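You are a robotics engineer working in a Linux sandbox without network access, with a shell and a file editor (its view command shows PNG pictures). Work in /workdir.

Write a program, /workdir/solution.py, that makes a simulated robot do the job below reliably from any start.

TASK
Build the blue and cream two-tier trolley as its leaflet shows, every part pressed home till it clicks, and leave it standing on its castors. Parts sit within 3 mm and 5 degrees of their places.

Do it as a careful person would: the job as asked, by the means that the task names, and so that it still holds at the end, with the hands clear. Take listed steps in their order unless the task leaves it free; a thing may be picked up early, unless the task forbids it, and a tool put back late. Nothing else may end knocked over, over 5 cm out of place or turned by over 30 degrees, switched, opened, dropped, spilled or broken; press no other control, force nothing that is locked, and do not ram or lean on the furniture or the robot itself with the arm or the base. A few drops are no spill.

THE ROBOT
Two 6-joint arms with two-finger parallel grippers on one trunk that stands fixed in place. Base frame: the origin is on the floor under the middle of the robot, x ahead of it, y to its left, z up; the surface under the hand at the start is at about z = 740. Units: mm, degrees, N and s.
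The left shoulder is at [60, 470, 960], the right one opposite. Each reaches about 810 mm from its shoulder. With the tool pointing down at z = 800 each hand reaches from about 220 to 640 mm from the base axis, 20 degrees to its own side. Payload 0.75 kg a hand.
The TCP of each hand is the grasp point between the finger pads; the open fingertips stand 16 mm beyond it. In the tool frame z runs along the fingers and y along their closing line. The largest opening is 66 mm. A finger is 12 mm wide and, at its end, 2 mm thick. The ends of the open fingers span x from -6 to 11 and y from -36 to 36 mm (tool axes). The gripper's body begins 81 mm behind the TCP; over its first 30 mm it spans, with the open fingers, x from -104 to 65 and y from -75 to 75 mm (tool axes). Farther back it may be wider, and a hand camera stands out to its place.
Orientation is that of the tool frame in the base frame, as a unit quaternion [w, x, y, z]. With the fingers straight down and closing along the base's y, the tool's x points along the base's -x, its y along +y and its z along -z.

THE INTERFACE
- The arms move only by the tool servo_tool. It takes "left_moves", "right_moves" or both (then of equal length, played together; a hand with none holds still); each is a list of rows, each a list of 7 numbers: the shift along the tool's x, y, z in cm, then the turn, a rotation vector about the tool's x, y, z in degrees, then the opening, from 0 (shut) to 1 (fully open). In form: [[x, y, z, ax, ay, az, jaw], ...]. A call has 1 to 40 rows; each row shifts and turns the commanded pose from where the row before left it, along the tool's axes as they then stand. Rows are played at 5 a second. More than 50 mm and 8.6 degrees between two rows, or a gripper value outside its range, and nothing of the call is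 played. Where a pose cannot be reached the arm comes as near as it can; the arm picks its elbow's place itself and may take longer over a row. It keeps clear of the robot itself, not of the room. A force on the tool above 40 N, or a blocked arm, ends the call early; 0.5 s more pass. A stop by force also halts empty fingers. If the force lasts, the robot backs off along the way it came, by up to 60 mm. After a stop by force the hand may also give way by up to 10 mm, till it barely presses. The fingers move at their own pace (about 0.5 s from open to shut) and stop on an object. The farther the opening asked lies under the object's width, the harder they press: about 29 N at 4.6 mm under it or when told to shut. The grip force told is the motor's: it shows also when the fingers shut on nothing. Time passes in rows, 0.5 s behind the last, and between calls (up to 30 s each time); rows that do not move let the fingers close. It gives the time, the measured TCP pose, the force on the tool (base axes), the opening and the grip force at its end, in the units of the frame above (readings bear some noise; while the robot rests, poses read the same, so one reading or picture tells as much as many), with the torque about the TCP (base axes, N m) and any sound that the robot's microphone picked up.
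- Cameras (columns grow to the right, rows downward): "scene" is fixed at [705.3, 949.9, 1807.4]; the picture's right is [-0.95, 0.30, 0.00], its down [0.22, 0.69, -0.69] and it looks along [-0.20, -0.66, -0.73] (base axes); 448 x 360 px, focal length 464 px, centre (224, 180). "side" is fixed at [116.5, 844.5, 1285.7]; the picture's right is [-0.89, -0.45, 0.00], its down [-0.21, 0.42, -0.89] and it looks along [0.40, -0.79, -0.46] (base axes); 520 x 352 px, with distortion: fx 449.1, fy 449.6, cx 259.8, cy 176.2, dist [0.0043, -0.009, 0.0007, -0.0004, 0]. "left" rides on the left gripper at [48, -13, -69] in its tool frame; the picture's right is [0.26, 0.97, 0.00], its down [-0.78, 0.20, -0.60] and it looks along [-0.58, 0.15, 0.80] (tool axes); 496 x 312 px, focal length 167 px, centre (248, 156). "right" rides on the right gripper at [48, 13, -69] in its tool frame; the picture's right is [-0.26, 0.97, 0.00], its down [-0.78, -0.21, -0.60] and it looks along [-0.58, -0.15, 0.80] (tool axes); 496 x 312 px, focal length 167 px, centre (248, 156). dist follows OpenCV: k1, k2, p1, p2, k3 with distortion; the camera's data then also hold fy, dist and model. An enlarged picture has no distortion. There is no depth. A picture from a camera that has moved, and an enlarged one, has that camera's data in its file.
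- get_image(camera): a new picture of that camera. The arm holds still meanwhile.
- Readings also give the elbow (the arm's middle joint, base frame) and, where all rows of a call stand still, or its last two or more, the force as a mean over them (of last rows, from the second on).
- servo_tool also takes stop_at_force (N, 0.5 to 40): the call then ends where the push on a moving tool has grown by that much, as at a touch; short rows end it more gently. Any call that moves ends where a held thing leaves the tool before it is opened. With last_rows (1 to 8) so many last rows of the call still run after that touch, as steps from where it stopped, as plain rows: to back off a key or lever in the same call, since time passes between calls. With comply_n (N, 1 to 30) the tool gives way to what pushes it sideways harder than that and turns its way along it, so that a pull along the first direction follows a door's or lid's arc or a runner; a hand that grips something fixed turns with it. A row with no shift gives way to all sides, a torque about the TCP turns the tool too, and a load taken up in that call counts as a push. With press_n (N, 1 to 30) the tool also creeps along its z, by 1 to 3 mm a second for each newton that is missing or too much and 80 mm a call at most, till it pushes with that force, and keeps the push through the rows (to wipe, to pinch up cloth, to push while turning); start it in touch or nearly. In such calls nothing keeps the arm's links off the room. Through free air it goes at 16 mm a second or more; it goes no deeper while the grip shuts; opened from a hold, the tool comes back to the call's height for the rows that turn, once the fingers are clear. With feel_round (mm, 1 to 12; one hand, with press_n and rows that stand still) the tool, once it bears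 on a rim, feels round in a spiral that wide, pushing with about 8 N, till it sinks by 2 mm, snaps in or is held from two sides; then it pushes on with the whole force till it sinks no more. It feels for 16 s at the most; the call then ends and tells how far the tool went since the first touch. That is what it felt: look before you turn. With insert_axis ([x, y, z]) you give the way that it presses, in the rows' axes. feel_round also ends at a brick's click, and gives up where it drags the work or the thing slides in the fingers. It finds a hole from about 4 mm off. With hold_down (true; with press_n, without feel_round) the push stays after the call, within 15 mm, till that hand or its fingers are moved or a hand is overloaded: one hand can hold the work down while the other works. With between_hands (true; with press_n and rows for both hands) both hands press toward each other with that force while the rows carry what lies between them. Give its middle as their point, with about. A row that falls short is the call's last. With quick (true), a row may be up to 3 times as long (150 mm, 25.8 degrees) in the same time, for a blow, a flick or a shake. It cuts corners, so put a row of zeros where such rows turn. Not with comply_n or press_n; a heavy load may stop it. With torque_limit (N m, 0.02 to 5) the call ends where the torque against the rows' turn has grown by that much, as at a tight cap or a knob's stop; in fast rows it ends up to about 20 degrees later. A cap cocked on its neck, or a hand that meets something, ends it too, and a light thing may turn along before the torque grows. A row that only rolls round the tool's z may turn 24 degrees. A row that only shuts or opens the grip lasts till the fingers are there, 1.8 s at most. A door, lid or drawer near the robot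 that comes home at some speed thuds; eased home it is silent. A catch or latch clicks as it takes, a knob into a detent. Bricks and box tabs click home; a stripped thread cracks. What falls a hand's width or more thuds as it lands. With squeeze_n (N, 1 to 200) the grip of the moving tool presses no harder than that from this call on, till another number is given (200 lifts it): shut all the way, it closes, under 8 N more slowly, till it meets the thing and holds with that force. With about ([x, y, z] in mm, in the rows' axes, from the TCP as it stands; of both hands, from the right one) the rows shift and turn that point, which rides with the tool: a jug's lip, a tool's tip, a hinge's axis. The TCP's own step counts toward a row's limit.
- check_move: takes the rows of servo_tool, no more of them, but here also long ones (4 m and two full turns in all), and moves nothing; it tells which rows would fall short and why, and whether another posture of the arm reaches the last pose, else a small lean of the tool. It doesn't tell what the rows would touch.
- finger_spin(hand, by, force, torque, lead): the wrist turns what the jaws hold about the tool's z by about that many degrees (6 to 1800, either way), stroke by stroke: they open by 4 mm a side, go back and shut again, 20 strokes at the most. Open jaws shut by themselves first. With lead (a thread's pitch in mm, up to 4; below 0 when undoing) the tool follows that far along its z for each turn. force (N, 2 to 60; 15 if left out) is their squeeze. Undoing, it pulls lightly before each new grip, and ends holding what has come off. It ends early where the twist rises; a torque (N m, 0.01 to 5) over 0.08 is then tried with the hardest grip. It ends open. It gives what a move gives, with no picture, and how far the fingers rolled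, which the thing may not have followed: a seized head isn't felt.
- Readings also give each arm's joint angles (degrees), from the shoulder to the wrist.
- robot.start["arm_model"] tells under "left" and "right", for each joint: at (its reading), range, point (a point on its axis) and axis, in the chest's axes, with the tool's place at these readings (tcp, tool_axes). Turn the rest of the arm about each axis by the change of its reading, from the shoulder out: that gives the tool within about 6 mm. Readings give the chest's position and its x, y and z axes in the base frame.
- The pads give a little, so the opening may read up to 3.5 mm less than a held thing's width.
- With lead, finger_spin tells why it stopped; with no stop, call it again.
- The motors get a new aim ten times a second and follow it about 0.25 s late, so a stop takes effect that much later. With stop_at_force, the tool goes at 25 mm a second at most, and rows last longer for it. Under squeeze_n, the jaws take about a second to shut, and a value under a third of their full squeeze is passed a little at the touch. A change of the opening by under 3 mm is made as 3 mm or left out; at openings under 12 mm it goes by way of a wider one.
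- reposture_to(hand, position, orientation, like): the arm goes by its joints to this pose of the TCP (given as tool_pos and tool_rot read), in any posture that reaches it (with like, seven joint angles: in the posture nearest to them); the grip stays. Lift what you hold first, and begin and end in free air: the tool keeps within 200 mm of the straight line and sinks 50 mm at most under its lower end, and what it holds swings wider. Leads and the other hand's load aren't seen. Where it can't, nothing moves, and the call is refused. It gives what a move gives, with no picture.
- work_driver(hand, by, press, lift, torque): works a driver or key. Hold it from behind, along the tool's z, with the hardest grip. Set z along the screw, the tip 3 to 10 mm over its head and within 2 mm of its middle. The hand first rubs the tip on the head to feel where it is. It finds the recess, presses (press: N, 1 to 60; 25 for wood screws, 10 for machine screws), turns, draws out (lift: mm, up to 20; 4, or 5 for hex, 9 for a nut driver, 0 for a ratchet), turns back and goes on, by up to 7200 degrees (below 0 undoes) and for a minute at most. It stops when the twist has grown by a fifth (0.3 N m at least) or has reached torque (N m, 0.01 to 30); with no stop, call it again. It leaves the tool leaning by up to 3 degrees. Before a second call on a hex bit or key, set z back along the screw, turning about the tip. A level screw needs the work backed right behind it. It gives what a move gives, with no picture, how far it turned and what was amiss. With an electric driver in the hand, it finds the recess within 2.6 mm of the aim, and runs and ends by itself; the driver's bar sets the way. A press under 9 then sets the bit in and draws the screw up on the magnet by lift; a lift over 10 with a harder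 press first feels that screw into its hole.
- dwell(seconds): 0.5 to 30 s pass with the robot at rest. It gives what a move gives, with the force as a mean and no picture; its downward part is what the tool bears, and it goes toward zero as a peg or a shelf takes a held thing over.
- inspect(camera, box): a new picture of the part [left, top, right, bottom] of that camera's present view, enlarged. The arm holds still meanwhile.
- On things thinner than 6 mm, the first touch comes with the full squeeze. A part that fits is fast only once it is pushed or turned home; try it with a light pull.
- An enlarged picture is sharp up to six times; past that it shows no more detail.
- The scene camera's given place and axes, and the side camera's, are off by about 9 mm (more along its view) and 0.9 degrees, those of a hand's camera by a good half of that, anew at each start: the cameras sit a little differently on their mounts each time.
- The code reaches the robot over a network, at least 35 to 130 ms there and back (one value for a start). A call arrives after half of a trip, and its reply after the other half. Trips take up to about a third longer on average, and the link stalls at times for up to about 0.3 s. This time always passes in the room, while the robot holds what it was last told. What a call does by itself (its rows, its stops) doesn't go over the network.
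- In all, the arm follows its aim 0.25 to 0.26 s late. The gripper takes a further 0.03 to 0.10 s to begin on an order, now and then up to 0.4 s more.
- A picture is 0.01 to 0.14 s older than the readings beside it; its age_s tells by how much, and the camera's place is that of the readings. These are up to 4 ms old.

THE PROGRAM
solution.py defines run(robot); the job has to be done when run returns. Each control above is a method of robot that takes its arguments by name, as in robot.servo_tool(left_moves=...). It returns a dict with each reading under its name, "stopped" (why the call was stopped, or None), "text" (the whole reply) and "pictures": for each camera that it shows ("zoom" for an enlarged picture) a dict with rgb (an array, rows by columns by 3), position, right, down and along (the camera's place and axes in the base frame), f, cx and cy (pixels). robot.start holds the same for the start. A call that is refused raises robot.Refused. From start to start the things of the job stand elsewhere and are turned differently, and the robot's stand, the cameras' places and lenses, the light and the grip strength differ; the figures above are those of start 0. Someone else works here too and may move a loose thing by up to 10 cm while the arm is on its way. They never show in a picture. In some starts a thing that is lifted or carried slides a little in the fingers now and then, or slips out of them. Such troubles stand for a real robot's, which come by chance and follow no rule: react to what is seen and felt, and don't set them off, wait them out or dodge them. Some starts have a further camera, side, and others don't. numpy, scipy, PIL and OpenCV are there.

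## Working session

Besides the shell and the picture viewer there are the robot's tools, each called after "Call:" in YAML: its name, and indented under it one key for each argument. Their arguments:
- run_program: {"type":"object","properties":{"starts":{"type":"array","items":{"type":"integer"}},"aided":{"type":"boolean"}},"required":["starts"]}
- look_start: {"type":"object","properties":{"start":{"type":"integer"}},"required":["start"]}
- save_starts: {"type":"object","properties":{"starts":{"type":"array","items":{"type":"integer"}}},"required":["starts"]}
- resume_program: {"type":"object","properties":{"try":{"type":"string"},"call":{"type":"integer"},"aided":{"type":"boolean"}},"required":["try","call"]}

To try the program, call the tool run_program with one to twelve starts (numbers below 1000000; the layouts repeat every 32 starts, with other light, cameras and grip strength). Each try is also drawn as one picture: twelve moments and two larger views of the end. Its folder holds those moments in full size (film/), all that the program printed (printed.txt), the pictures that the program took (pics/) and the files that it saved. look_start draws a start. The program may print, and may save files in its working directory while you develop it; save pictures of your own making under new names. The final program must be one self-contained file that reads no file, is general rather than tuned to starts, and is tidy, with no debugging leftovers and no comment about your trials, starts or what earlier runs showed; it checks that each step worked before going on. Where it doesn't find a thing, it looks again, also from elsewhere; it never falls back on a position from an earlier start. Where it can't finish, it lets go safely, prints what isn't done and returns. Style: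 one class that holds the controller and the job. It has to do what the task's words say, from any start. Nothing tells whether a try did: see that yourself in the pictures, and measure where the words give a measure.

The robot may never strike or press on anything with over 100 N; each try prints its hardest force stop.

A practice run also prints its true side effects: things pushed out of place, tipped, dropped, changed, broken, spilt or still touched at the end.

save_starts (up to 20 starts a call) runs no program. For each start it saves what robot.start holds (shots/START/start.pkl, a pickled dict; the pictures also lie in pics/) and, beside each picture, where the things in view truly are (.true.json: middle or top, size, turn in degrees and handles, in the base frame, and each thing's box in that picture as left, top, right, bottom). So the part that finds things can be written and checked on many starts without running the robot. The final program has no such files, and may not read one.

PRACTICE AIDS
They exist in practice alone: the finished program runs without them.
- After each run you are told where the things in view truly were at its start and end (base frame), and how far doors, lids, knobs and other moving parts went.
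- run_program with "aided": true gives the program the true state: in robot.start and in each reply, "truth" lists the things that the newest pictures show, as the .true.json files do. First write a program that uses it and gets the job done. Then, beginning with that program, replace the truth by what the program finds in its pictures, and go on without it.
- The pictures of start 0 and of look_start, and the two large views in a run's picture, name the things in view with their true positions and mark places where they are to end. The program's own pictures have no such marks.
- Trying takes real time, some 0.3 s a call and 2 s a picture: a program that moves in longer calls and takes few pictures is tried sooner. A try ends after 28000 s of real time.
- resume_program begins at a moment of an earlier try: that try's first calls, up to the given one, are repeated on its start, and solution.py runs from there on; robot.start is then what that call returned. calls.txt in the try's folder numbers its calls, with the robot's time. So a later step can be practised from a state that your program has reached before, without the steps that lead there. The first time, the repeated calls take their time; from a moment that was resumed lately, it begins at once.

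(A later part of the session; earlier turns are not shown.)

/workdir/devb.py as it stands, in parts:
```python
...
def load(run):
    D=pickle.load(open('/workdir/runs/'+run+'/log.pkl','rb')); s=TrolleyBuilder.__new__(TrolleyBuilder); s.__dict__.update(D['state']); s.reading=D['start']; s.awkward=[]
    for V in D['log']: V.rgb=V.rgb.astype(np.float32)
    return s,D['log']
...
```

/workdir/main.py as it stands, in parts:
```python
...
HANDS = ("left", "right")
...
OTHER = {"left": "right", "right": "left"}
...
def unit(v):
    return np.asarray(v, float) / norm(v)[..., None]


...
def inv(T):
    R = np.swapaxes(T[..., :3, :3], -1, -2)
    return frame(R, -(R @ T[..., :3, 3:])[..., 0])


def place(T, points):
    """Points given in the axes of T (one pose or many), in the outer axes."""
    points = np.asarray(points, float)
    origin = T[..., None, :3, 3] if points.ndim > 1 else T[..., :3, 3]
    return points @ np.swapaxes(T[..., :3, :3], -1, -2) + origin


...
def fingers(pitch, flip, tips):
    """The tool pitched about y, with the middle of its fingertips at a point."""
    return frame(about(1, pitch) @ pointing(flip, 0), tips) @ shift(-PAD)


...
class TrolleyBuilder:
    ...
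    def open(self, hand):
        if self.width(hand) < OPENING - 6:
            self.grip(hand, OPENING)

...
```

```bash
cd /workdir; cat devb.py final.py tmp/ps2.py tmp/wv.py tmp/pl.py
```

```text
import sys,pickle,time,traceback,os
from main import *
np.set_printoptions(precision=2,suppress=True,linewidth=190)
class Spy:
    def __init__(s,robot): s._r=robot; s.start=robot.start; s.Refused=robot.Refused; s.calls=[]; s.truth=None; s.n=0
    def __getattr__(s,n):
        def f(**k):
            s.n+=1
            try: r=getattr(s._r,n)(**k)
            except s.Refused as e: s.n-=1; s.owner.note('REFUSED',n,e,np.array(k.get('like',0))); raise
            if r.get('pictures'): s.truth=r.get('truth')
            if r.get('stopped'): s.owner.note('STOPPED',n,r['stopped'])
            ex=[l for l in r['text'].split('\n') if n not in('get_image','inspect') and not l.startswith(('left','right','chest','t:','truth'))]
            if ex: s.owner.note('TEXT',ex)
            return r
        return f
class Dev(TrolleyBuilder):
    def __init__(s,robot):
        spy=Spy(robot); spy.owner=s; s.views=[]; s.plays=[]; s.tag=''; s.out=open('notes.txt','w'); s.t0=time.time()
        if robot.start['t']>0: spy.start=pickle.load(open('/workdir/shots/0/start.pkl','rb'))
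        super().__init__(spy); s.reading=spy.start=robot.start
    def note(s,*a):
        if a[0]=='TROUBLE' and not isinstance(a[1],RuntimeError): a=(*a,traceback.format_exc())
        print('[%d t%.0f v%d]'%(s.robot.n,s.reading['t'],len(s.views)),*[round(float(x),2) if isinstance(x,(float,np.floating)) else x for x in a],file=s.out,flush=True)
    def picture(s,*a,**k):
        V=super().picture(*a,**k); V.truth=s.robot.truth; V.tag=next(n for n in[f.name for f in traceback.extract_stack()[-2::-1]] if n not in('look','look_round','<genexpr>')); V.n=s.robot.n; V.solids=dict(s.solids); s.views.append(V)
        if len(s.views)>75: W=s.views[-75]; W.rgb=np.clip(W.rgb+.5,0,255).astype(np.uint8); [vars(W).pop(k,0) for k in('evidence','covered','edges')]
        return V
    def play(s,commands,**k):
        pre={h:(s.joints(h),s.arms[h].command) for h in commands}; r=super().play(commands,**k)
        for h in commands: s.plays.append((s.robot.n,sys._getframe(2).f_code.co_name+'/'+sys._getframe(3).f_code.co_name,h,*pre[h],np.array(commands[h]),s.joints(h),s.arms[h].sense.copy()))
        return r
    def state(s): return {k:v for k,v in s.__dict__.items() if k not in('robot','reading','views','out','t0','tag','plays')}
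    def save(s):
        pickle.dump(dict(log=[Record(**{**{k:v for k,v in vars(V).items() if k not in('evidence','covered','edges')},'rgb':np.clip(V.rgb+.5,0,255).astype(np.uint8)}) for V in s.views],plays=s.plays,state=s.state(),start=s.robot.start),open('log.pkl','wb'))
        s.note('real %.0f s cpu %.0f s'%(time.time()-s.t0,time.process_time()))
    def mark(s,name): s.note('MARK',name,s.snaps)
def go(robot,job,cls=Dev):
    s=cls(robot)
    try: job(s)
    except Exception: s.note(traceback.format_exc()); print(traceback.format_exc()[-600:])
    finally: s.save()
def castor_truth(L,near):
    c=min((t for t in L if t['name']=='blue castor'),key=lambda t:norm(np.array(t['centre'])-near)); p=np.array(c['centre'])
    sw=min((t for t in L if 'swivel' in t['name']),key=lambda t:norm(np.array(t['pivot'])-p)); wh=[t for t in L if t['name']==sw['name'].replace('swivel','wheel')][0]
    z=unit(sw['axis']); d=np.array(wh['pivot'])-p; z=z*np.sign(z@d); x=unit(np.cross(wh['axis'],z)); x=x*np.sign(x@d)
    R=np.c_[x,np.cross(z,x),z]; return frame(R,(p-9*z+wh['pivot']-R@[8.5,0,36.3])/2)
def load(run):
    D=pickle.load(open('/workdir/runs/'+run+'/log.pkl','rb')); s=TrolleyBuilder.__new__(TrolleyBuilder); s.__dict__.update(D['state']); s.reading=D['start']; s.awkward=[]
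    for V in D['log']: V.rgb=V.rgb.astype(np.float32)
    return s,D['log']
def overlay(V,T,kind,edges=True):
    im=np.clip(255*(np.clip(V.rgb,0,255)/255)**.6,0,255).astype(np.uint8).copy()
    if edges and hasattr(V,'edges'):
        for u,v in V.edges: cv2.circle(im,(int(u),int(v)),1,(0,255,0),-1)
    for T in (T if isinstance(T,list) else [T]):
        for piece in SHAPES[kind]:
            hull=cv2.convexHull(np.round((np.clip(project(V,place(T,piece)),-4000,4000)-.5)*8).astype(np.int32)); cv2.polylines(im,[hull],True,(255,0,0),1,cv2.LINE_AA,shift=3)
    return im
def resume(s,run,n):
    import glob
    keep=dict(s.solids)
    s.__dict__.update(pickle.load(open(glob.glob('/workdir/runs/%s/state_*_%d.pkl'%(run,n))[0],'rb'))); s.robot.n=n
    for k,v in keep.items(): s.solids.setdefault(k,v)
class Loud(Dev):
    def creep(s,hand,poses,point,*a,**k):
        for T in poses:
            r=super().creep(hand,[T],point,*a,**k); s.note('  creep',place(s.pose(hand),point)-place(T,point),rotvec((inv(T)@s.pose(hand))[:3,:3]),s.arms[hand].sense.round().astype(int),s.reading[hand+'_ft_force'])
            if not r: return r
        return True
"""main.py -> final program (dev-only lines removed)"""
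import ast,sys,re
src=open('/workdir/main.py').read()
tree=ast.parse(src); drop=set()
for n in ast.walk(tree):
    if isinstance(n,ast.Expr) and isinstance(n.value,ast.Call) and isinstance(n.value.func,ast.Attribute) and n.value.func.attr in('note','mark'):
        drop|=set(range(n.lineno,n.end_lineno+1))
    if isinstance(n,ast.FunctionDef) and n.name=='note':
        drop|=set(range(n.lineno,n.end_lineno+2))
lines=[l for i,l in enumerate(src.split('\n'),1) if i not in drop and not l.rstrip().endswith('# note')]
out='\n'.join(lines).replace(' or self.always_watch','')
out=re.sub(r'\n\n\n+(    )',r'\n\n\1',out)
out=re.sub(r'\n+def run\(robot\)','\n\n\ndef run(robot)',out)
compile(out,'solution','exec')
assert 'note' not in re.sub(r'""".*?"""','',out,flags=re.S), 'note left'
open(sys.argv[1] if len(sys.argv)>1 else '/workdir/solution.py','w').write(out)
print(len(out.split('\n')),'lines, longest',max(map(len,out.split('\n'))))
import sys,re,glob,collections
import numpy as np
R=[]
num=lambda l:[float(x) for x in re.findall(r'-?\d+\.?\d*',l.split('] ',1)[1])]
for f in sorted(sum((glob.glob('/workdir/runs/%s_start*/notes.txt'%r) for r in sys.argv[1:]),[])):
    cur=None
    for l in open(f):
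        w=l.split('] ',1)[-1].split()
        if not w: continue
        if w[0] in('insert','mount','press'): cur=dict(run=f.split('/')[-2].replace('_start','_'),n=l.split()[0][1:],kind=w[1] if w[0]=='insert' else w[0],p=[],snap=False,h=None); R.append(cur); cur['i']=w[2:4]
        elif cur is None: continue
        elif w[0]=='hooked': cur['h']=num(l)[:3]
        elif w[0]=='push': v=num(l); cur['p'].append((v[0],v[5] if len(v)<16 else v[5]))
        elif 'heard' in l and 'snap' in l: cur['snap']=True
for k in('castor','tube','cap'):
    G=[r for r in R if r['kind']==k and r['h']]
    ok=[r for r in G if r['snap']]; print(k,len(ok),'of',len(G),'hook z ok: pct',np.percentile([r['h'][2] for r in ok],[0,10,50,90,97,100]).round(1))
    print('  before snap',sorted(round(r['p'][-2][1],1) for r in ok if len(r['p'])>1)[-8:])
    for r in G:
        if not r['snap']: print('  X',r['run'],r['n'],r['i'],np.round(r['h'],1),[round(p[1],1) for p in r['p']])
import sys
from devb import *
def sheet(items,out,cols=4,k=1):
    ims=[cv2.resize(i,None,fx=k,fy=k,interpolation=cv2.INTER_AREA) if k!=1 else i for i in items]
    h=max(i.shape[0] for i in ims); w=max(i.shape[1] for i in ims)
    S=np.zeros((h*((len(ims)+cols-1)//cols),w*cols,3),np.uint8)
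    for n,i in enumerate(ims): S[n//cols*h:n//cols*h+i.shape[0],n%cols*w:n%cols*w+i.shape[1]]=i
    cv2.imwrite(out,S[...,::-1])
def label(im,t): cv2.putText(im,t,(4,16),0,.55,(255,255,0),2); return im
if __name__=='__main__':
    ims=[]
    for spec in sys.argv[1:]:
        run,vs=spec.split(':'); s,L=load(run)
        for v in map(int,vs.split(',')):
            V=L[v]; im=overlay(V,V.tube,V.kind,False) if hasattr(V,'tube') else overlay(V,[], 'cap',False)
            ims.append(label(im,'%s v%d %s'%(run[-7:],v,V.tag)))
    sheet(ims,'tmp/o.png',k=.6)
import sys
from devb import *
run,a,b=sys.argv[1],int(sys.argv[2]),int(sys.argv[3])
D=pickle.load(open('runs/'+run+'/log.pkl','rb')); s,L=load(run)
for n,tag,h,q0,c0,cs,q1,sense in D['plays']:
    if a<=n<=b:
        exp=q0+(cs[-1]-command_for(q1,sense))-(c0-command_for(q0,sense)) if c0 is not None else q0
        T=s.forward(h,q1)
        print(n,tag,h[0],len(cs),'tip',place(T,PAD).round(1),'q',q1.round(1),'resid',(cs[-1]-command_for(q1,sense)).round(2))
```

```bash
cd /workdir; ./py tmp/ps2.py 056 057; for r in 46 47 50; do echo == $r; awk '/MARK pressing/{f=1} f' runs/057_start$r/notes.txt | grep -E "insert|hooked|watch|push|heard|took|TROUBLE|tray cream" | cut -c1-170 | head -70; done
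```

```text
castor 66 of 66 hook z ok: pct [-13.5 -12.9 -11.   -9.1  -8.4  -7.7]
  before snap [1.8, 2.0, 2.1, 2.1, 2.2, 2.2, 2.2, 2.2]
tube 60 of 73 hook z ok: pct [-10.5  -8.9  -7.1  -5.5  -5.2  -5. ]
  before snap [1.1, 1.2, 1.2, 1.3, 1.6, 1.7, 1.9, 2.5]
  X 056_35 747 ['2', '6'] [ 3.2 -0.1  0.6] []
  X 056_39 684 ['3', '9'] [ 3.8 -1.5  5.6] []
  X 056_43 655 ['3', '9'] [-0.7 -0.4 -4.4] []
  X 056_45 987 ['0', '7'] [ 0.9 -1.8 -1.9] []
  X 057_43 661 ['3', '9'] [ 1.9 -1.1 -3.6] []
  X 057_46 731 ['3', '7'] [ 4.4 -1.6  0.1] []
  X 057_46 752 ['3', '7'] [ 5.1  3.3 10.7] []
  X 057_46 775 ['3', '6'] [6.3 0.3 2.9] []
  X 057_47 631 ['3', '9'] [ 2.7 -1.7 -3.6] []
  X 057_47 654 ['3', '9'] [ 2.3  0.1 -3.4] []
  X 057_48 925 ['0', '8'] [ 1.  -5.6  4.7] []
  X 057_48 965 ['0', '2'] [ 0.2 -2.3 -1.2] []
  X 057_50 862 ['0', '7'] [7.1 1.7 1.2] []
cap 50 of 66 hook z ok: pct [-9.7 -9.1 -8.  -7.4 -7.2 -7. ]
  before snap [-0.8, -0.6, -0.1]
  X 056_34 1256 ['0', '46'] [ 1.2 -4.8 -5.3] [2.7, 2.2, 1.7, -12.2]
  X 057_46 1439 ['2', '5'] [-4.8 -0.6 -7. ] [1.3, 0.9, 0.5]
  X 057_46 1463 ['2', '4'] [-4.3 -0.9 -6.9] [1.2, 0.8, 0.1]
  X 057_46 1489 ['2', '2'] [-2.7 -1.6 -7.5] [0.5, 0.1, -0.0]
  X 057_46 1515 ['2', '2'] [-2.5 -1.2 -7.1] [1.0, 0.6, 0.5]
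  X 057_46 1541 ['2', '1'] [-2.6 -3.1 -6.5] [1.9, 1.4, 1.0]
  X 057_46 1561 ['2', '2'] [-1.7 -2.  -7.4] [0.6, 0.3, -0.1]
  X 057_47 1057 ['2', '4'] [-1.6 -2.3 -4.8] [3.7, 3.4, 3.2]
  X 057_47 1084 ['2', '4'] [-2.4 -1.8 -4.9] [3.1, 2.7, 2.6]
  X 057_47 1110 ['2', '4'] [-2.8 -1.6 -5. ] [3.3, 3.0, 2.8]
  X 057_47 1133 ['2', '4'] [-1.8 -0.7 -5.1] [3.4, 3.2, 2.9]
  X 057_47 1157 ['2', '4'] [-3.2 -1.4 -5.4] [3.1, 2.8, 2.6]
  X 057_47 1179 ['2', '4'] [-2.4 -2.9 -5.3] [3.3, 2.6, 2.4]
  X 057_50 1121 ['1', '17'] [-3.5  1.8 -8. ] [0.3, 0.3, 0.1]
  X 057_50 1147 ['1', '16'] [-4.9  0.7 -4.6] [4.0, 3.9, -3.0]
  X 057_50 1169 ['1', '17'] [-5.7 -2.1 -3. ] []
== 46
[1210 t1705 v210] tray cream 70 [460.5  -32.82 960.39] [-0.    0.01  1.  ] 90.01
[1232 t1732 v214] took cap [16.4]
[1262 t1773 v218] took cap [16.4]
[1263 t1776 v218] insert cap 3 6 18.59 [ 15.67  31.01  66.34  52.68  71.92 -83.81]
[1269 t1784 v219] tray cream 126 [459.94 -32.28 960.19] [-0. -0.  1.] 89.88
[1276 t1793 v221] watch cap 2 0.44 [ 0.96 -0.9   0.89] [-0.  -0.3  0. ]
[1283 t1805 v221] hooked [-1.41 -4.13 -7.84] 16.4
[1285 t1806 v221] TEXT ['heard: snap']
[1285 t1807 v221] push 9 [0, 0] [-0.26 -0.95 -1.71] [[3.6, 2.8, 11.7]]
[1291 t1814 v222] tray cream 90 [460.05 -35.51 960.3 ] [-0.  0.  1.] 89.03
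[1307 t1835 v226] took cap [16.4]
[1308 t1837 v226] insert cap 1 18 16.53 [-21.39  35.68  62.12 -54.6   68.86  81.67]
[1313 t1844 v227] tray cream 104 [461.34 -34.94 960.93] [-0.01  0.    1.  ] 89.12
[1320 t1853 v229] watch cap 2 0.51 [-0.97 -0.4  -1.9 ] [-0.   4.2  0. ]
[1327 t1866 v229] hooked [-0.87  1.84 -6.95] 16.4
[1329 t1867 v229] TEXT ['heard: snap']
[1329 t1868 v229] push 9 [0, 0] [-0.9   1.56  0.47] [[-0.1, -1.6, 13.5]]
[1336 t1877 v230] tray cream 117 [460.5  -31.87 960.39] [-0. -0.  1.] 89.66
[1351 t1895 v234] TROUBLE the cap has moved
[1357 t1902 v235] tray cream 116 [460.59 -31.94 960.37] [-0. -0.  1.] 89.61
[1416 t1969 v252] tray cream 105 [460.   -32.09 960.71] [-0.  0.  1.] 89.62
[1438 t1996 v256] took cap [16.4]
[1439 t1999 v256] insert cap 2 5 34.29 [ 18.54  15.69 134.88 129.5   79.92  24.42]
[1444 t2006 v257] tray cream 127 [459.8  -31.84 960.31] [-0. -0.  1.] 89.46
[1451 t2014 v259] watch cap 2 0.65 [0.8  0.2  2.01] [0.  2.1 0. ]
[1456 t2024 v259] hooked [-4.76 -0.57 -6.98] 16.4
[1458 t2026 v259] push 9 [0, 0] [ 0.02 -0.02  1.28] [[2.0, 0.0, 14.2]]
[1459 t2028 v259] push 13 [0, 0] [-1.42  0.12  0.92] [[0.8, 0.3, 20.3]]
[1460 t2029 v259] push 17 [0, 0] [-1.83  0.09  0.53] [[-0.3, -0.8, 26.9]]
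[1463 t2033 v259] insert cap 2 4 33.12 [ 27.02   9.79 143.16 151.87  71.85  15.01]
[1468 t2038 v260] tray cream 122 [452.93 -33.13 960.4 ] [-0. -0.  1.] 89.3
[1475 t2047 v262] watch cap 2 0.64 [-0.01  0.   -0.9 ] [0.  0.3 0. ]
[1482 t2059 v262] hooked [-4.34 -0.91 -6.93] 16.4
[1484 t2061 v262] push 9 [0, 0] [ 0.68 -0.12  1.23] [[1.5, -0.1, 11.8]]
[1485 t2062 v262] push 13 [0, 0] [ 0.86 -0.23  0.77] [[2.9, 0.7, 17.7]]
[1486 t2063 v262] push 17 [0, 0] [ 0.79 -0.03  0.14] [[0.7, -0.3, 20.5]]
[1489 t2068 v262] insert cap 2 2 38.85 [  54.55    8.13  145.49 -147.51   70.64  -10.89]
[1498 t2082 v263] tray cream 129 [450.38 -33.99 960.35] [-0. -0.  1.] 88.85
[1505 t2092 v265] watch cap 2 0.68 [ 0.73 -1.2   1.46] [-0.   1.8 -0. ]
[1508 t2100 v265] hooked [-2.67 -1.59 -7.53] 16.4
[1510 t2102 v265] push 9 [0, 0] [-0.23 -0.07  0.48] [[0.7, 1.0, 12.6]]
[1511 t2103 v265] push 13 [0, 0] [-0.33 -0.11  0.06] [[-0.7, 0.6, 17.5]]
[1512 t2104 v265] push 17 [0, 0] [-0.41 -0.15 -0.04] [[-2.0, 0.2, 21.5]]
[1515 t2108 v265] insert cap 2 2 46.0 [  55.16    6.27  146.21 -146.29   67.98  -11.86]
[1520 t2114 v266] tray cream 132 [456.77 -42.74 960.16] [-0. -0.  1.] 85.2
[1527 t2123 v268] watch cap 2 0.68 [0.53 0.3  0.47] [ 0.  -0.6 -0. ]
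[1534 t2136 v268] hooked [-2.47 -1.22 -7.09] 16.4
[1536 t2138 v268] push 9 [0, 0] [ 0.08 -0.43  1.02] [[-1.9, -0.2, 13.8]]
[1537 t2139 v268] push 13 [0, 0] [ 0.23 -0.35  0.63] [[-1.2, 0.4, 18.6]]
[1538 t2140 v268] push 17 [0, 0] [ 0.43 -0.16  0.53] [[-2.3, 0.4, 22.0]]
[1541 t2145 v268] insert cap 2 1 35.65 [  65.59   10.51  140.   -120.63   74.95  -22.52]
[1545 t2149 v269] tray cream 127 [457.52 -47.4  960.04] [-0. -0.  1.] 83.93
[1552 t2159 v271] watch cap 2 0.62 [-0.3  -0.4  -0.82] [ 0.  -0.9 -0. ]
[1554 t2166 v271] hooked [-2.59 -3.1  -6.53] 16.4
[1556 t2168 v271] push 9 [0, 0] [-0.05 -0.88  1.9 ] [[-0.4, -0.2, 15.6]]
[1557 t2169 v271] push 13 [0, 0] [ 0.12 -0.6   1.44] [[-0.5, 0.4, 20.9]]
[1558 t2170 v271] push 17 [0, 0] [-0.16 -0.72  1.04] [[-0.5, 1.6, 25.0]]
[1561 t2174 v271] insert cap 2 2 40.88 [  55.22    6.84  147.74 -146.91   71.32  -10.72]
[1566 t2180 v272] tray cream 124 [456.04 -52.46 960.15] [-0. -0.  1.] 83.45
[1573 t2189 v274] watch cap 2 0.67 [-0.04  0.4   0.1 ] [-0.   0.3 -0. ]
[1576 t2197 v274] hooked [-1.66 -1.97 -7.35] 16.4
[1578 t2199 v274] push 9 [0, 0] [-0.42 -0.4   0.64] [[0.3, 0.1, 11.8]]
[1579 t2200 v274] push 13 [0, 0] [-0.58 -0.52  0.26] [[-1.7, -1.4, 19.0]]
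[1580 t2201 v274] push 17 [0, 0] [-0.02  0.73 -0.07] [[-0.6, -0.1, 20.7]]
[1583 t2206 v274] TROUBLE a cap didn't click
[1594 t2226 v275] tray cream 112 [451.83 -52.7  959.85] [-0.01  0.    1.  ] 85.07
[1652 t2293 v292] tray cream 119 [451.8  -52.66 960.56] [-0.01 -0.    1.  ] 85.05
[1683 t2328 v299] took cap [16.4]
[1684 t2330 v299] insert cap 2 21 16.18 [ 64.95  19.93  88.75 -45.03  94.52 118.33]
[1689 t2337 v300] tray cream 128 [451.53 -52.4  960.34] [-0. -0.  1.] 84.9
== 47
[941 t1310 v157] tray cream 121 [456.29  -3.22 960.31] [ 0. -0.  1.] 89.95
[963 t1336 v161] took cap [16.4]
[964 t1338 v161] insert cap 3 7 18.67 [15.6  42.81 56.24 63.89 84.62 83.28]
[970 t1346 v162] tray cream 108 [455.93  -3.12 960.36] [-0. -0.  1.] 90.02
[977 t1354 v164] watch cap 2 0.53 [-0.28  1.   -0.65] [ 0.   0.6 -0. ]
[983 t1366 v164] hooked [-0.59 -3.86 -8.11] 16.4
[985 t1366 v164] TEXT ['heard: snap']
[985 t1368 v164] push 9 [0, 0] [-1.95 -0.64 -1.35] [[-2.7, 0.3, 14.1]]
[992 t1376 v165] tray cream 108 [454.65  -5.45 959.95] [-0.  0.  1.] 88.91
[1008 t1395 v169] took cap [16.4]
[1009 t1397 v169] insert cap 1 17 20.17 [-14.01  45.21  57.82 -76.62  87.19 100.34]
[1015 t1404 v170] tray cream 109 [454.82  -5.46 959.84] [-0.  0.  1.] 88.88
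[1022 t1412 v172] watch cap 2 0.51 [-0.16 -0.5  -1.99] [ 0. 12. -0.]
[1026 t1422 v172] hooked [-3.72  1.61 -8.22] 16.4
[1028 t1423 v172] TEXT ['heard: snap']
[1028 t1424 v172] push 9 [0, 0] [-0.72  0.7  -0.67] [[-4.4, -0.5, 14.9]]
[1035 t1434 v173] tray cream 111 [451.33  -4.53 959.84] [-0.  0.  1.] 89.14
[1056 t1459 v177] took cap [16.4]
[1057 t1462 v177] insert cap 2 4 54.05 [ 36.18  18.   141.11 156.38  83.08  10.08]
[1065 t1472 v178] tray cream 101 [451.34  -3.99 960.18] [-0. -0.  1.] 89.2
[1072 t1481 v180] watch cap 2 0.58 [-0.6 -0.7  1. ] [-0.  -1.2 -0. ]
[1077 t1491 v180] hooked [-1.59 -2.33 -4.76] 16.4
[1079 t1493 v180] push 9 [0, 0] [-0.33 -0.32  3.68] [[-1.3, -0.8, 15.0]]
[1080 t1494 v180] push 13 [0, 0] [-0.46 -0.42  3.36] [[-2.1, -1.8, 19.2]]
[1081 t1496 v180] push 17 [0, 0] [-0.47 -0.42  3.25] [[-1.8, -0.8, 25.4]]
[1084 t1500 v180] insert cap 2 4 52.47 [ 36.08  18.94 140.98 156.48  85.02   9.77]
[1089 t1505 v181] tray cream 102 [446.8   -5.43 960.11] [-0. -0.  1.] 90.33
[1096 t1514 v183] watch cap 2 0.6 [-0.5   0.2  -0.03] [ 0.   0.9 -0. ]
[1103 t1526 v183] hooked [-2.45 -1.75 -4.93] 16.4
[1105 t1528 v183] push 9 [0, 0] [-0.1  -0.23  3.12] [[1.2, 0.1, 14.0]]
[1106 t1530 v183] push 13 [0, 0] [-0.24 -0.29  2.68] [[-1.2, -0.9, 19.0]]
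[1107 t1531 v183] push 17 [0, 0] [-0.14 -0.19  2.58] [[-1.1, -2.3, 25.3]]
[1110 t1535 v183] insert cap 2 4 54.51 [ 35.72  17.75 141.84 156.    83.88  10.02]
[1115 t1540 v184] tray cream 107 [440.62  -6.74 960.2 ] [-0. -0.  1.] 91.21
[1122 t1549 v186] watch cap 2 0.59 [0.2 0.  0. ] [-0.  -1.2  0. ]
[1126 t1558 v186] hooked [-2.79 -1.58 -4.99] 16.4
[1128 t1560 v186] push 9 [0, 0] [-0.14 -0.16  3.28] [[-2.0, -1.2, 12.9]]
[1129 t1561 v186] push 13 [0, 0] [-0.05 -0.08  3.04] [[-0.4, -0.1, 19.8]]
[1130 t1562 v186] push 17 [0, 0] [0.15 0.   2.8 ] [[-0.2, -0.4, 24.4]]
[1133 t1567 v186] insert cap 2 4 62.29 [ 35.88  18.48 142.59 156.36  86.4    9.36]
[1138 t1572 v187] tray cream 108 [435.61  -7.83 960.18] [-0. -0.  1.] 91.92
[1145 t1580 v189] watch cap 2 0.6 [ 0.  -0.2  0. ] [ 0.   0.9 -0. ]
[1150 t1590 v189] hooked [-1.79 -0.72 -5.1 ] 16.4
[1152 t1592 v189] push 9 [0, 0] [ 0.12 -0.03  3.37] [[1.2, 0.9, 15.7]]
[1153 t1594 v189] push 13 [0, 0] [0.03 0.06 3.17] [[-0.6, -0.3, 22.0]]
[1154 t1595 v189] push 17 [0, 0] [0.03 0.05 2.85] [[2.5, -0.8, 23.8]]
[1157 t1599 v189] insert cap 2 4 54.94 [ 35.82  17.36 143.53 156.18  85.35   9.46]
[1162 t1604 v190] tray cream 109 [431.69  -8.37 960.33] [-0. -0.  1.] 92.57
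[1169 t1613 v192] watch cap 2 0.57 [-0.3   0.1   0.17] [0. 0. 0.]
[1172 t1621 v192] hooked [-3.17 -1.45 -5.37] 16.4
[1174 t1622 v192] push 9 [0, 0] [-0.32  0.15  3.11] [[1.2, 0.2, 13.4]]
[1175 t1624 v192] push 13 [0, 0] [-0.43  0.24  2.79] [[0.4, 0.2, 19.3]]
[1176 t1625 v192] push 17 [0, 0] [-0.24  0.33  2.56] [[1.0, -0.7, 23.3]]
[1179 t1629 v192] insert cap 2 4 60.13 [ 35.87  17.06 144.14 156.23  85.63   9.32]
[1184 t1634 v193] tray cream 107 [426.07  -9.35 960.32] [-0. -0.  1.] 93.22
[1191 t1643 v195] watch cap 2 0.68 [0.3  0.2  0.08] [0.  1.8 0. ]
[1198 t1656 v195] hooked [-2.42 -2.88 -5.31] 16.4
[1200 t1658 v195] push 9 [0, 0] [-0.21 -0.02  3.34] [[-1.5, -1.0, 16.1]]
[1201 t1659 v195] push 13 [0, 0] [0.49 0.94 2.58] [[-2.4, -1.7, 19.0]]
[1202 t1660 v195] push 17 [0, 0] [0.59 0.93 2.37] [[0.7, 0.7, 25.1]]
[1205 t1665 v195] TROUBLE a cap didn't click
[1217 t1685 v196] tray cream 112 [420.8  -10.87 960.12] [-0. -0.  1.] 94.5
[1274 t1752 v213] tray cream 124 [420.88 -10.66 960.31] [-0. -0.  1.] 94.48
[1284 t1768 v213] took wall [1.6]
[1290 t1778 v214] tray cream 115 [456.25  -3.62 960.18] [-0. -0.  1.] 90.03
[1311 t1805 v218] took cap [16.4]
[1312 t1807 v218] insert cap 2 8 18.75 [20.7  24.31 93.29 68.14 87.89 62.14]
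[1318 t1815 v219] tray cream 108 [455.91  -3.83 960.17] [-0. -0.  1.] 90.01
[1325 t1822 v221] watch cap 2 0.53 [-0.35  0.5  -0.97] [-0.  -0.6  0. ]
[1331 t1834 v221] hooked [-3.17 -3.94 -8.25] 16.4
== 50
[1050 t1509 v177] tray cream 106 [444.4   37.4  960.17] [-0. -0.  1.] 86.94
[1071 t1536 v181] took cap [16.4]
[1072 t1539 v181] insert cap 3 7 18.87 [21.81 40.57 52.96 52.25 82.13 94.52]
[1077 t1546 v182] tray cream 105 [444.38  37.43 960.16] [-0. -0.  1.] 86.97
[1084 t1555 v184] watch cap 2 0.49 [-0.19  1.2  -1.21] [ 0. -3.  0.]
[1089 t1565 v184] hooked [-0.41 -5.42 -7.76] 16.4
[1091 t1566 v184] TEXT ['heard: snap']
[1091 t1567 v184] push 9 [0, 0] [-0.2  -3.   -0.18] [[-5.3, -1.8, 13.0]]
[1098 t1577 v185] tray cream 75 [444.07  29.02 960.16] [-0. -0.  1.] 86.55
[1120 t1605 v189] took cap [16.4]
[1121 t1607 v189] insert cap 1 17 35.67 [-12.74  49.2   66.01 -88.68  95.76 114.56]
[1127 t1617 v190] tray cream 124 [443.91  28.37 959.83] [-0. -0.  1.] 86.66
[1134 t1625 v192] watch cap 2 0.61 [-0.82  0.3  -5.41] [-0.  3.  0.]
[1140 t1637 v192] hooked [-3.48  1.77 -8.04] 16.4
[1142 t1639 v192] push 9 [0, 0] [-1.72  0.35  0.32] [[0.9, -1.2, 17.3]]
[1143 t1640 v192] push 13 [0, 0] [-2.06  0.42  0.28] [[1.5, -0.6, 21.6]]
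[1144 t1642 v192] push 17 [0, 0] [-1.86  0.56  0.08] [[-3.7, 1.4, 28.0]]
[1147 t1646 v192] insert cap 1 16 91.62 [-14.36  63.9   38.91 -90.   108.6  100.49]
[1151 t1651 v193] tray cream 120 [437.38  28.07 959.93] [-0.  0.  1.] 86.99
[1158 t1659 v195] watch cap 2 0.53 [ 2.66  0.2  -4.42] [ 0.  -1.5 -0. ]
[1162 t1668 v195] hooked [-4.94  0.69 -4.57] 16.4
[1164 t1670 v195] push 9 [0, 0] [-0.88  0.22  4.02] [[1.7, -0.9, 18.6]]
[1165 t1672 v195] push 13 [0, 0] [-1.04  0.37  3.94] [[0.9, -0.2, 22.7]]
[1166 t1673 v195] push 17 [0, 0] [ 0.18  4.69 -3.  ] [[-8.9, 3.2, 25.1]]
[1169 t1678 v195] insert cap 1 17 32.07 [-13.97  47.75  69.42 -90.39  95.47 116.48]
[1173 t1682 v196] tray cream 118 [432.83  25.72 959.83] [-0.  0.  1.] 88.87
[1180 t1690 v198] watch cap 2 0.56 [-9.65 -0.2   6.56] [-0.   4.8  0. ]
[1184 t1700 v198] hooked [-5.74 -2.08 -3.01] 16.4
[1186 t1704 v198] TROUBLE a cap's socket can't be reached
[1199 t1726 v199] tray cream 102 [430.67  16.32 960.17] [-0. -0.  1.] 90.83
[1261 t1801 v216] tray cream 120 [430.51  16.32 959.93] [-0. -0.  1.] 90.8
[1291 t1836 v223] took cap [16.4]
[1292 t1838 v223] insert cap 1 17 14.6 [-16.58  35.74  67.97 -60.13  83.95 101.98]
[1298 t1846 v224] tray cream 127 [430.2   15.6  960.06] [-0. -0.  1.] 90.74
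[1305 t1854 v226] watch cap 2 0.45 [ 2.4  -0.2   1.01] [-0.  -2.7 -0. ]
[1312 t1867 v226] hooked [-0.5   5.87 -9.47] 16.4
[1314 t1867 v226] TEXT ['heard: snap']
[1314 t1869 v226] push 9 [0, 0] [-0.44  1.34 -1.91] [[-1.3, -1.5, 14.1]]
[1320 t1876 v227] tray cream 102 [430.9   21.22 960.28] [-0. -0.  1.] 91.38
[1341 t1904 v231] took cap [16.8]
[1342 t1906 v231] insert cap 2 21 14.85 [ 68.56  30.68  69.94 -44.78 101.06 -63.61]
[1347 t1913 v232] tray cream 89 [431.01  21.42 960.19] [-0. -0.  1.] 91.41
[1355 t1923 v234] watch cap 2 0.56 [ 0.7  -0.   -0.17] [-0.   1.2  0. ]
[1362 t1936 v234] hooked [-6.24  0.83 -7.49] 16.4
[1364 t1936 v234] TEXT ['heard: snap']
[1364 t1938 v234] push 9 [0, 0] [-2.44 -0.83 -0.87] [[1.1, -0.9, 15.2]]
[1371 t1948 v235] tray cream 104 [427.09  19.38 960.11] [-0. -0.  1.] 89.93
[1393 t1976 v239] took cap [16.4]
[1394 t1978 v239] insert cap 0 14 15.1 [-31.79  25.19  74.17 -33.29 102.53 118.15]
[1399 t1987 v240] tray cream 122 [426.42  18.81 960.11] [-0. -0.  1.] 90.0
[1406 t1996 v242] watch cap 2 0.61 [ 1.93 -0.9  -1.87] [-0.   1.2  0. ]
[1409 t2004 v242] hooked [ 0.17  5.54 -8.74] 16.4
[1411 t2004 v242] TEXT ['heard: snap']
[1411 t2006 v242] push 9 [0, 0] [ 1.35  1.47 -1.21] [[0.7, -2.2, 15.3]]
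[1417 t2012 v243] tray cream 107 [428.21  25.33 960.11] [-0.  0.  1.] 90.03
```

```bash
cd /workdir; cat > tmp/cg.py <<'E'
import sys,re,glob
from devb import *
num=lambda l:[float(x) for x in re.findall(r'-?\d+\.?\d*',l.split('] ',1)[1])]
for f in sorted(sum((glob.glob('/workdir/runs/%s_start*/notes.txt'%r) for r in sys.argv[1:]),[])):
    run=f.split('/')[-2]
    try: s,L=load(run)
    except Exception as e: continue
    R=[];cur=None
    for l in open(f):
        w=l.split('] ',1)[-1].split()
        if not w: continue
        if w[0]=='insert': cur=dict(kind=w[1],c=w[2],i=w[3],snap=False,h=None,q=num(l)[-6:]); R.append(cur)
        elif cur is None: continue
        elif w[0]=='watch' and cur['h'] is None: cur['v']=int(l.split(']')[0].split('v')[1])-1
        elif w[0]=='hooked': cur['h']=num(l)[:3]
        elif 'heard' in l and 'snap' in l: cur['snap']=True
    for r in R:
        if r['kind']!='cap' or not r['h']: continue
        V=L[r['v']]; hand=OTHER[V.hand]; tool=V.fingers[HANDS.index(hand)][0]
        G=inv(V.tube)@tool
        ang=np.degrees(np.arccos(-G[2,2]))
        pts=place(G,[[-2.5,0,16],[9.5,0,16],[-8,0,0],[13,0,0],[-18,0,-30],[20,0,-30]])
        print(run[:3],run[-2:],'v%d'%r['v'],r['c'],r['i'].rjust(2),'OK' if r['snap'] else 'XX','ang %.0f'%ang,'xup' if G[2,0]>0 else 'xdn','z',pts[:,2].round(1),'r',(pts[:2,:2]@unit(G[:2,2])).round(1),np.array(r['h']).round(1),np.array(r['q']).round())
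E
./py tmp/cg.py 056 057 | sort -k8,8n | cut -c1-170
```

```text
057 46 v309 0 15 OK ang 43 xdn z [18.5 10.4 34.  19.8 62.9 37.2] r [ 8.5 -0.4] [ 0.6  4.9 -7.4] [-31.  32.  64. -45.  96. 102.]
056 35 v193 0 15 OK ang 45 xdn z [19.3 10.7 34.4 19.4 62.6 35.5] r [ 7.6 -0.8] [ 0.2  4.5 -8.1] [-27.  20.  81. -41.  94. 109.]
057 50 v241 0 14 OK ang 45 xdn z [18.3  9.9 33.6 18.8 61.9 35.1] r [9.2 0.7] [ 0.2  5.5 -8.7] [-32.  25.  74. -33. 103. 118.]
056 40 v203 3  6 OK ang 46 xdn z [18.7 10.2 33.9 18.9 62.  34.9] r [9.3 1. ] [-0.7 -3.5 -7.2] [ 23.  36.  58.  48.  71. -77.]
057 46 v220 3  6 OK ang 46 xdn z [18.2  9.6 33.3 18.1 61.3 33.8] r [9.6 1.3] [-1.4 -4.1 -7.8] [ 16.  31.  66.  53.  72. -84.]
056 45 v216 0 14 OK ang 48 xdn z [19.3 10.4 34.1 18.4 61.5 33.2] r [10.5  2.5] [ 0.2  4.8 -7.8] [-31.  28.  74. -47. 104. 113.]
057 42 v188 3  6 OK ang 48 xdn z [18.8  9.8 33.5 17.9 61.  32.7] r [ 6.6 -1.4] [-0.4 -3.1 -7.8] [ 19.  31.  68.  52.  69. -82.]
056 45 v200 1 17 OK ang 49 xdn z [19.4 10.3 34.  18.1 61.1 32.2] r [9.  1.2] [ 0.2  4.7 -7.8] [-21.  35.  60. -50.  81.  85.]
057 49 v234 2  8 OK ang 49 xup z [10.  19.  16.4 32.2 28.8 57.3] r [1.7 9.7] [ 0.1 -5.4 -8.6] [25. 29. 72. 47. 87. 77.]
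057 50 v233 2 21 OK ang 49 xup z [10.2 19.3 16.5 32.4 28.5 57.3] r [0.2 8. ] [-6.2  0.8 -7.5] [ 69.  31.  70. -45. 101. -64.]
056 40 v219 2 21 OK ang 50 xdn z [20.1 10.8 34.5 18.3 61.3 32. ] r [9.6 2. ] [-4.7 -0.8 -8.4] [ 66.  35.  63. -47. 103. 109.]
057 47 v228 0 15 OK ang 51 xdn z [19.8 10.5 34.2 18.  61.  31.7] r [10.1  2.4] [ 1.5  6.7 -7.9] [-28.  24.  79. -48.  94. 107.]
057 43 v186 2  9 OK ang 52 xup z [10.1 19.6 15.6 32.2 26.2 56.1] r [1.3 8.7] [ 0.4 -3.6 -7.5] [23. 24. 82. 45. 96. 65.]
057 46 v301 2 21 OK ang 52 xdn z [18.5  9.  32.6 16.1 59.  29. ] r [12.5  5.1] [-2.9  0.  -8.2] [ 65.  20.  89. -45.  95. 118.]
056 34 v191 3  6 OK ang 53 xdn z [20.5 11.  34.6 17.9 60.8 30.6] r [9.1 1.9] [-0.6 -5.2 -9.7] [ 21.  31.  71.  52.  66. -87.]
056 35 v169 3  6 OK ang 53 xup z [ 8.8 18.4 14.  30.8 24.  54.4] r [ 2.8 10. ] [ 0.3 -4.  -9.4] [22. 33. 69. 53. 66. 94.]
057 42 v215 0 15 OK ang 53 xdn z [20.  10.4 34.  17.3 60.2 29.9] r [9.  1.7] [-1.1  4.4 -8.8] [-23.  23.  83. -49.  96. 115.]
056 40 v227 0 15 OK ang 54 xdn z [21.5 11.9 35.4 18.5 61.3 30.6] r [ 6.8 -0.4] [-0.2  5.  -7.5] [-22.  25.  79. -50. 100. 115.]
057 49 v226 1 19 OK ang 54 xup z [10.6 20.2 15.6 32.5 25.3 55.9] r [1.7 8.8] [-1.7  3.9 -7.7] [ -17.   34.   63.  -51.   61. -106.]
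057 50 v183 3  7 OK ang 54 xup z [10.4 20.1 15.4 32.3 24.9 55.7] r [2.3 9.4] [-0.4 -5.4 -7.8] [22. 41. 53. 52. 82. 95.]
057 42 v207 2  9 OK ang 56 xup z [ 8.8 18.8 13.3 30.6 21.8 53.3] r [1.7 8.5] [ 0.  -4.7 -7.5] [29. 28. 78. 56. 93. 70.]
057 42 v196 1 18 OK ang 57 xup z [10.8 20.8 14.9 32.5 23.  54.8] r [1.  7.5] [-0.6  4.2 -8. ] [-16.  30.  73. -54.  69. -90.]
056 34 v199 1 18 OK ang 58 xdn z [20.1  9.9 33.2 15.4 57.6 25.4] r [8.7 2.4] [-1.2  3.9 -9. ] [-20.  30.  70. -54.  67.  84.]
056 35 v177 1 18 OK ang 58 xup z [11.6 21.8 15.3 33.2 22.5 54.8] r [ 4.3 10.6] [-4.5  2.2 -7.9] [-16.  32.  68. -53.  73. -94.]
057 46 v228 1 18 OK ang 58 xdn z [18.8  8.6 31.9 14.1 56.3 24. ] r [6.9 0.5] [-0.9  1.8 -7. ] [-21.  36.  62. -55.  69.  82.]
057 49 v242 0 15 OK ang 58 xup z [10.2 20.3 14.1 31.8 21.7 53.8] r [1.7 8.1] [ 0.4  6.2 -8. ] [-21.  36.  65. -55. 103. -68.]
056 34 v207 2  9 OK ang 59 xup z [11.8 22.1 15.3 33.3 22.  54.7] r [2.2 8.4] [-1.1 -3.8 -7.7] [28. 26. 79. 43. 93. 69.]
057 43 v178 1 18 OK ang 59 xdn z [20.9 10.6 33.8 15.8 57.8 25.2] r [8.4 2.3] [-2.1  3.4 -8.6] [-23.  35.  63. -53.  67.  81.]
057 50 v225 1 17 OK ang 61 xdn z [23.6 13.1 36.1 17.7 59.2 25.9] r [9.4 3.7] [-0.5  5.9 -9.5] [-17.  36.  68. -60.  84. 102.]
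056 39 v221 0 15 OK ang 62 xup z [10.2 20.8 12.9 31.4 18.2 51.7] r [ 4.8 10.4] [-0.7  4.3 -9. ] [-22.  28.  85. -63.  98. -59.]
056 45 v208 2  9 OK ang 62 xup z [10.2 20.8 12.9 31.4 18.2 51.7] r [3.5 9.2] [-0.5 -5.  -8.2] [26. 22. 88. 55. 93. 56.]
056 40 v211 1 18 OK ang 63 xdn z [20.7 10.  32.9 14.3 55.6 21.8] r [10.3  4.8] [-1.4  5.2 -9.2] [-14.  32.  70. -62.  73.  93.]
057 47 v163 3  7 OK ang 63 xup z [10.6 21.3 13.  31.7 17.7 51.6] r [3.8 9.3] [-0.6 -3.9 -8.1] [16. 43. 56. 64. 85. 83.]
057 51 v192 1 19 OK ang 64 xup z [10.4 21.2 12.4 31.3 16.4 50.6] r [1.9 7.1] [-2.2  3.1 -7.8] [ -29.   42.   55.  -57.   48. -112.]
056 35 v185 2  9 OK ang 65 xdn z [20.4  9.5 32.  12.9 53.6 19. ] r [8.5 3.5] [ 1.8 -5.7 -8.8] [  28.   31.   77.   58.   98. -113.]
056 39 v197 3  5 OK ang 65 xdn z [18.1  7.2 29.7 10.7 51.3 16.8] r [7.5 2.5] [-1.8 -2.  -7.2] [  20.   23.   91. -101.  -50.   81.]
057 47 v220 2  8 OK ang 71 xup z [10.7 22.1 10.9 30.7 11.4 47.2] r [4.6 8.6] [-3.2 -3.9 -8.2] [21. 24. 93. 68. 88. 62.]
057 51 v200 2  6 OK ang 72 xup z [ 8.9 20.3  8.4 28.5  8.  44.2] r [ 7.  10.6] [-1.4 -4.7 -8.4] [  4.  12. 119.  79.  78.  49.]
057 49 v218 3  6 OK ang 76 xdn z [22.2 10.6 31.5 11.2 48.7 11.9] r [6.5 3.4] [-1.4 -2.8 -9.3] [ 16.  47.  53.  72.  73. -96.]
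057 51 v208 0 19 OK ang 76 xdn z [21.7 10.1 31.  10.6 48.1 11.2] r [7.7 4.8] [-2.   2.4 -7.3] [-40.  15. 109.  67. -36. -56.]
056 39 v213 2  0 OK ang 77 xup z [10.4 22.1  8.6 29.   5.4 42.5] r [5.6 8.2] [-1.5 -4.3 -8.7] [ 74.  12. 117. -86.  68. -52.]
056 45 v192 3  8 OK ang 78 xup z [10.2 21.9  8.2 28.7  4.8 42. ] r [6.  8.6] [-1.5 -4.  -8.4] [ 15.  49.  56.  77. 101.  65.]
056 39 v205 1 17 OK ang 82 xup z [ 9.6 21.4  6.3 27.1  0.4 38.1] r [3.1 4.7] [-3.9 -0.3 -7.5] [-12.  45.  63. -84.  88. -70.]
057 43 v170 3  7 OK ang 82 xdn z [25.  13.1 32.6 11.7 46.4  8.8] r [5.8 4.3] [-2.6 -1.6 -8. ] [  11.   44.   65.   78.   91. -108.]
057 43 v194 0 21 OK ang 84 xdn z [22.3 10.3 29.4  8.5 42.5  4.7] r [6.9 5.7] [-2.3  3.1 -7.6] [-54.   2. 134. -17. -35.  11.]
057 51 v184 3  6 OK ang 85 xdn z [23.4 11.5 30.4  9.5 43.2  5.3] r [4.4 3.2] [-3.4 -1.  -7.1] [   2.   41.   74.   83.   87. -117.]
057 47 v171 1 17 OK ang 86 xdn z [22.3 10.3 28.8  7.8 40.6  2.7] r [4.8 4.1] [-3.7  1.6 -8.2] [-14.  45.  58. -77.  87. 100.]
057 46 v264 2  2 XX ang 92 xup z [ 9.2 21.2  3.1 24.1 -8.2 29.8] r [4.5 4. ] [-2.7 -1.6 -7.5] [  55.    8.  145. -148.   71.  -11.]
057 46 v267 2  2 XX ang 93 xup z [ 9.4 21.4  3.1 24.  -8.6 29.3] r [5.1 4.5] [-2.5 -1.2 -7.1] [  55.    6.  146. -146.   68.  -12.]
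057 46 v261 2  4 XX ang 94 xup z [10.3 22.2  3.6 24.5 -8.6 29.3] r [5.7 4.8] [-4.3 -0.9 -6.9] [ 27.  10. 143. 152.  72.  15.]
057 46 v270 2  1 XX ang 94 xup z [ 9.5 21.5  2.9 23.8 -9.2 28.7] r [5.3 4.4] [-2.6 -3.1 -6.5] [  66.   11.  140. -121.   75.  -23.]
057 46 v273 2  2 XX ang 94 xup z [ 9.2 21.2  2.7 23.7 -9.2 28.7] r [4.3 3.5] [-1.7 -2.  -7.4] [  55.    7.  148. -147.   71.  -11.]
057 46 v258 2  5 XX ang 95 xup z [ 9.9 21.9  3.2 24.1 -9.1 28.7] r [4.9 3.9] [-4.8 -0.6 -7. ] [ 19.  16. 135. 130.  80.  24.]
057 50 v194 1 16 XX ang 97 xdn z [25.8 13.9 29.3  8.5 35.7 -2. ] r [14.1 15.5] [-4.9  0.7 -4.6] [-14.  64.  39. -90. 109. 100.]
056 34 v215 0 46 OK ang 98 xdn z [21.4  9.5 24.7  3.9 30.6 -7. ] r [4.7 6.2] [ 1.2 -3.8 -8.4] [-64.  10. 141. -40. -73.  16.]
056 34 v218 0 46 XX ang 98 xdn z [21.1  9.2 24.3  3.5 29.9 -7.7] r [4.6 6.3] [ 1.2 -4.8 -5.3] [-64.  12. 141. -39. -77.  14.]
057 50 v191 1 17 XX ang 98 xdn z [23.2 11.4 26.4  5.6 31.9 -5.7] r [ 9.7 11.4] [-3.5  1.8 -8. ] [-13.  49.  66. -89.  96. 115.]
057 47 v194 2  4 XX ang 102 xup z [ 10.4  22.1   1.7  22.2 -14.4  22.8] r [6.2 3.7] [-2.4 -2.9 -5.3] [ 36.  17. 144. 156.  86.   9.]
057 50 v197 1 17 XX ang 102 xdn z [ 17.1   5.3  19.2  -1.3  23.  -14.3] r [6.7 9.1] [-5.7 -2.1 -3. ] [-14.  48.  69. -90.  95. 116.]
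057 47 v182 2  4 XX ang 103 xup z [ 10.9  22.6   1.8  22.3 -14.9  22.1] r [5.9 3.1] [-2.4 -1.8 -4.9] [ 36.  19. 141. 156.  85.  10.]
057 47 v179 2  4 XX ang 104 xup z [ 10.4  22.    1.1  21.4 -16.   20.8] r [5.5 2.5] [-1.6 -2.3 -4.8] [ 36.  18. 141. 156.  83.  10.]
057 47 v188 2  4 XX ang 104 xup z [ 10.4  22.1   1.3  21.7 -15.5  21.4] r [5.6 2.7] [-1.8 -0.7 -5.1] [ 36.  18. 143. 156.  86.   9.]
057 47 v191 2  4 XX ang 104 xup z [ 10.8  22.4   1.6  22.  -15.2  21.7] r [5.6 2.7] [-3.2 -1.4 -5.4] [ 36.  17. 144. 156.  85.   9.]
057 47 v185 2  4 XX ang 105 xup z [ 10.5  22.1   1.1  21.4 -16.1  20.7] r [6.3 3.3] [-2.8 -1.6 -5. ] [ 36.  18. 142. 156.  84.  10.]
```

```bash
cd /workdir; ./py tmp/wv.py 057_start46:257,258,260,261 057_start47:178,179,162,163 057_start50:190,191,196,197
```

```text
(no output)
```

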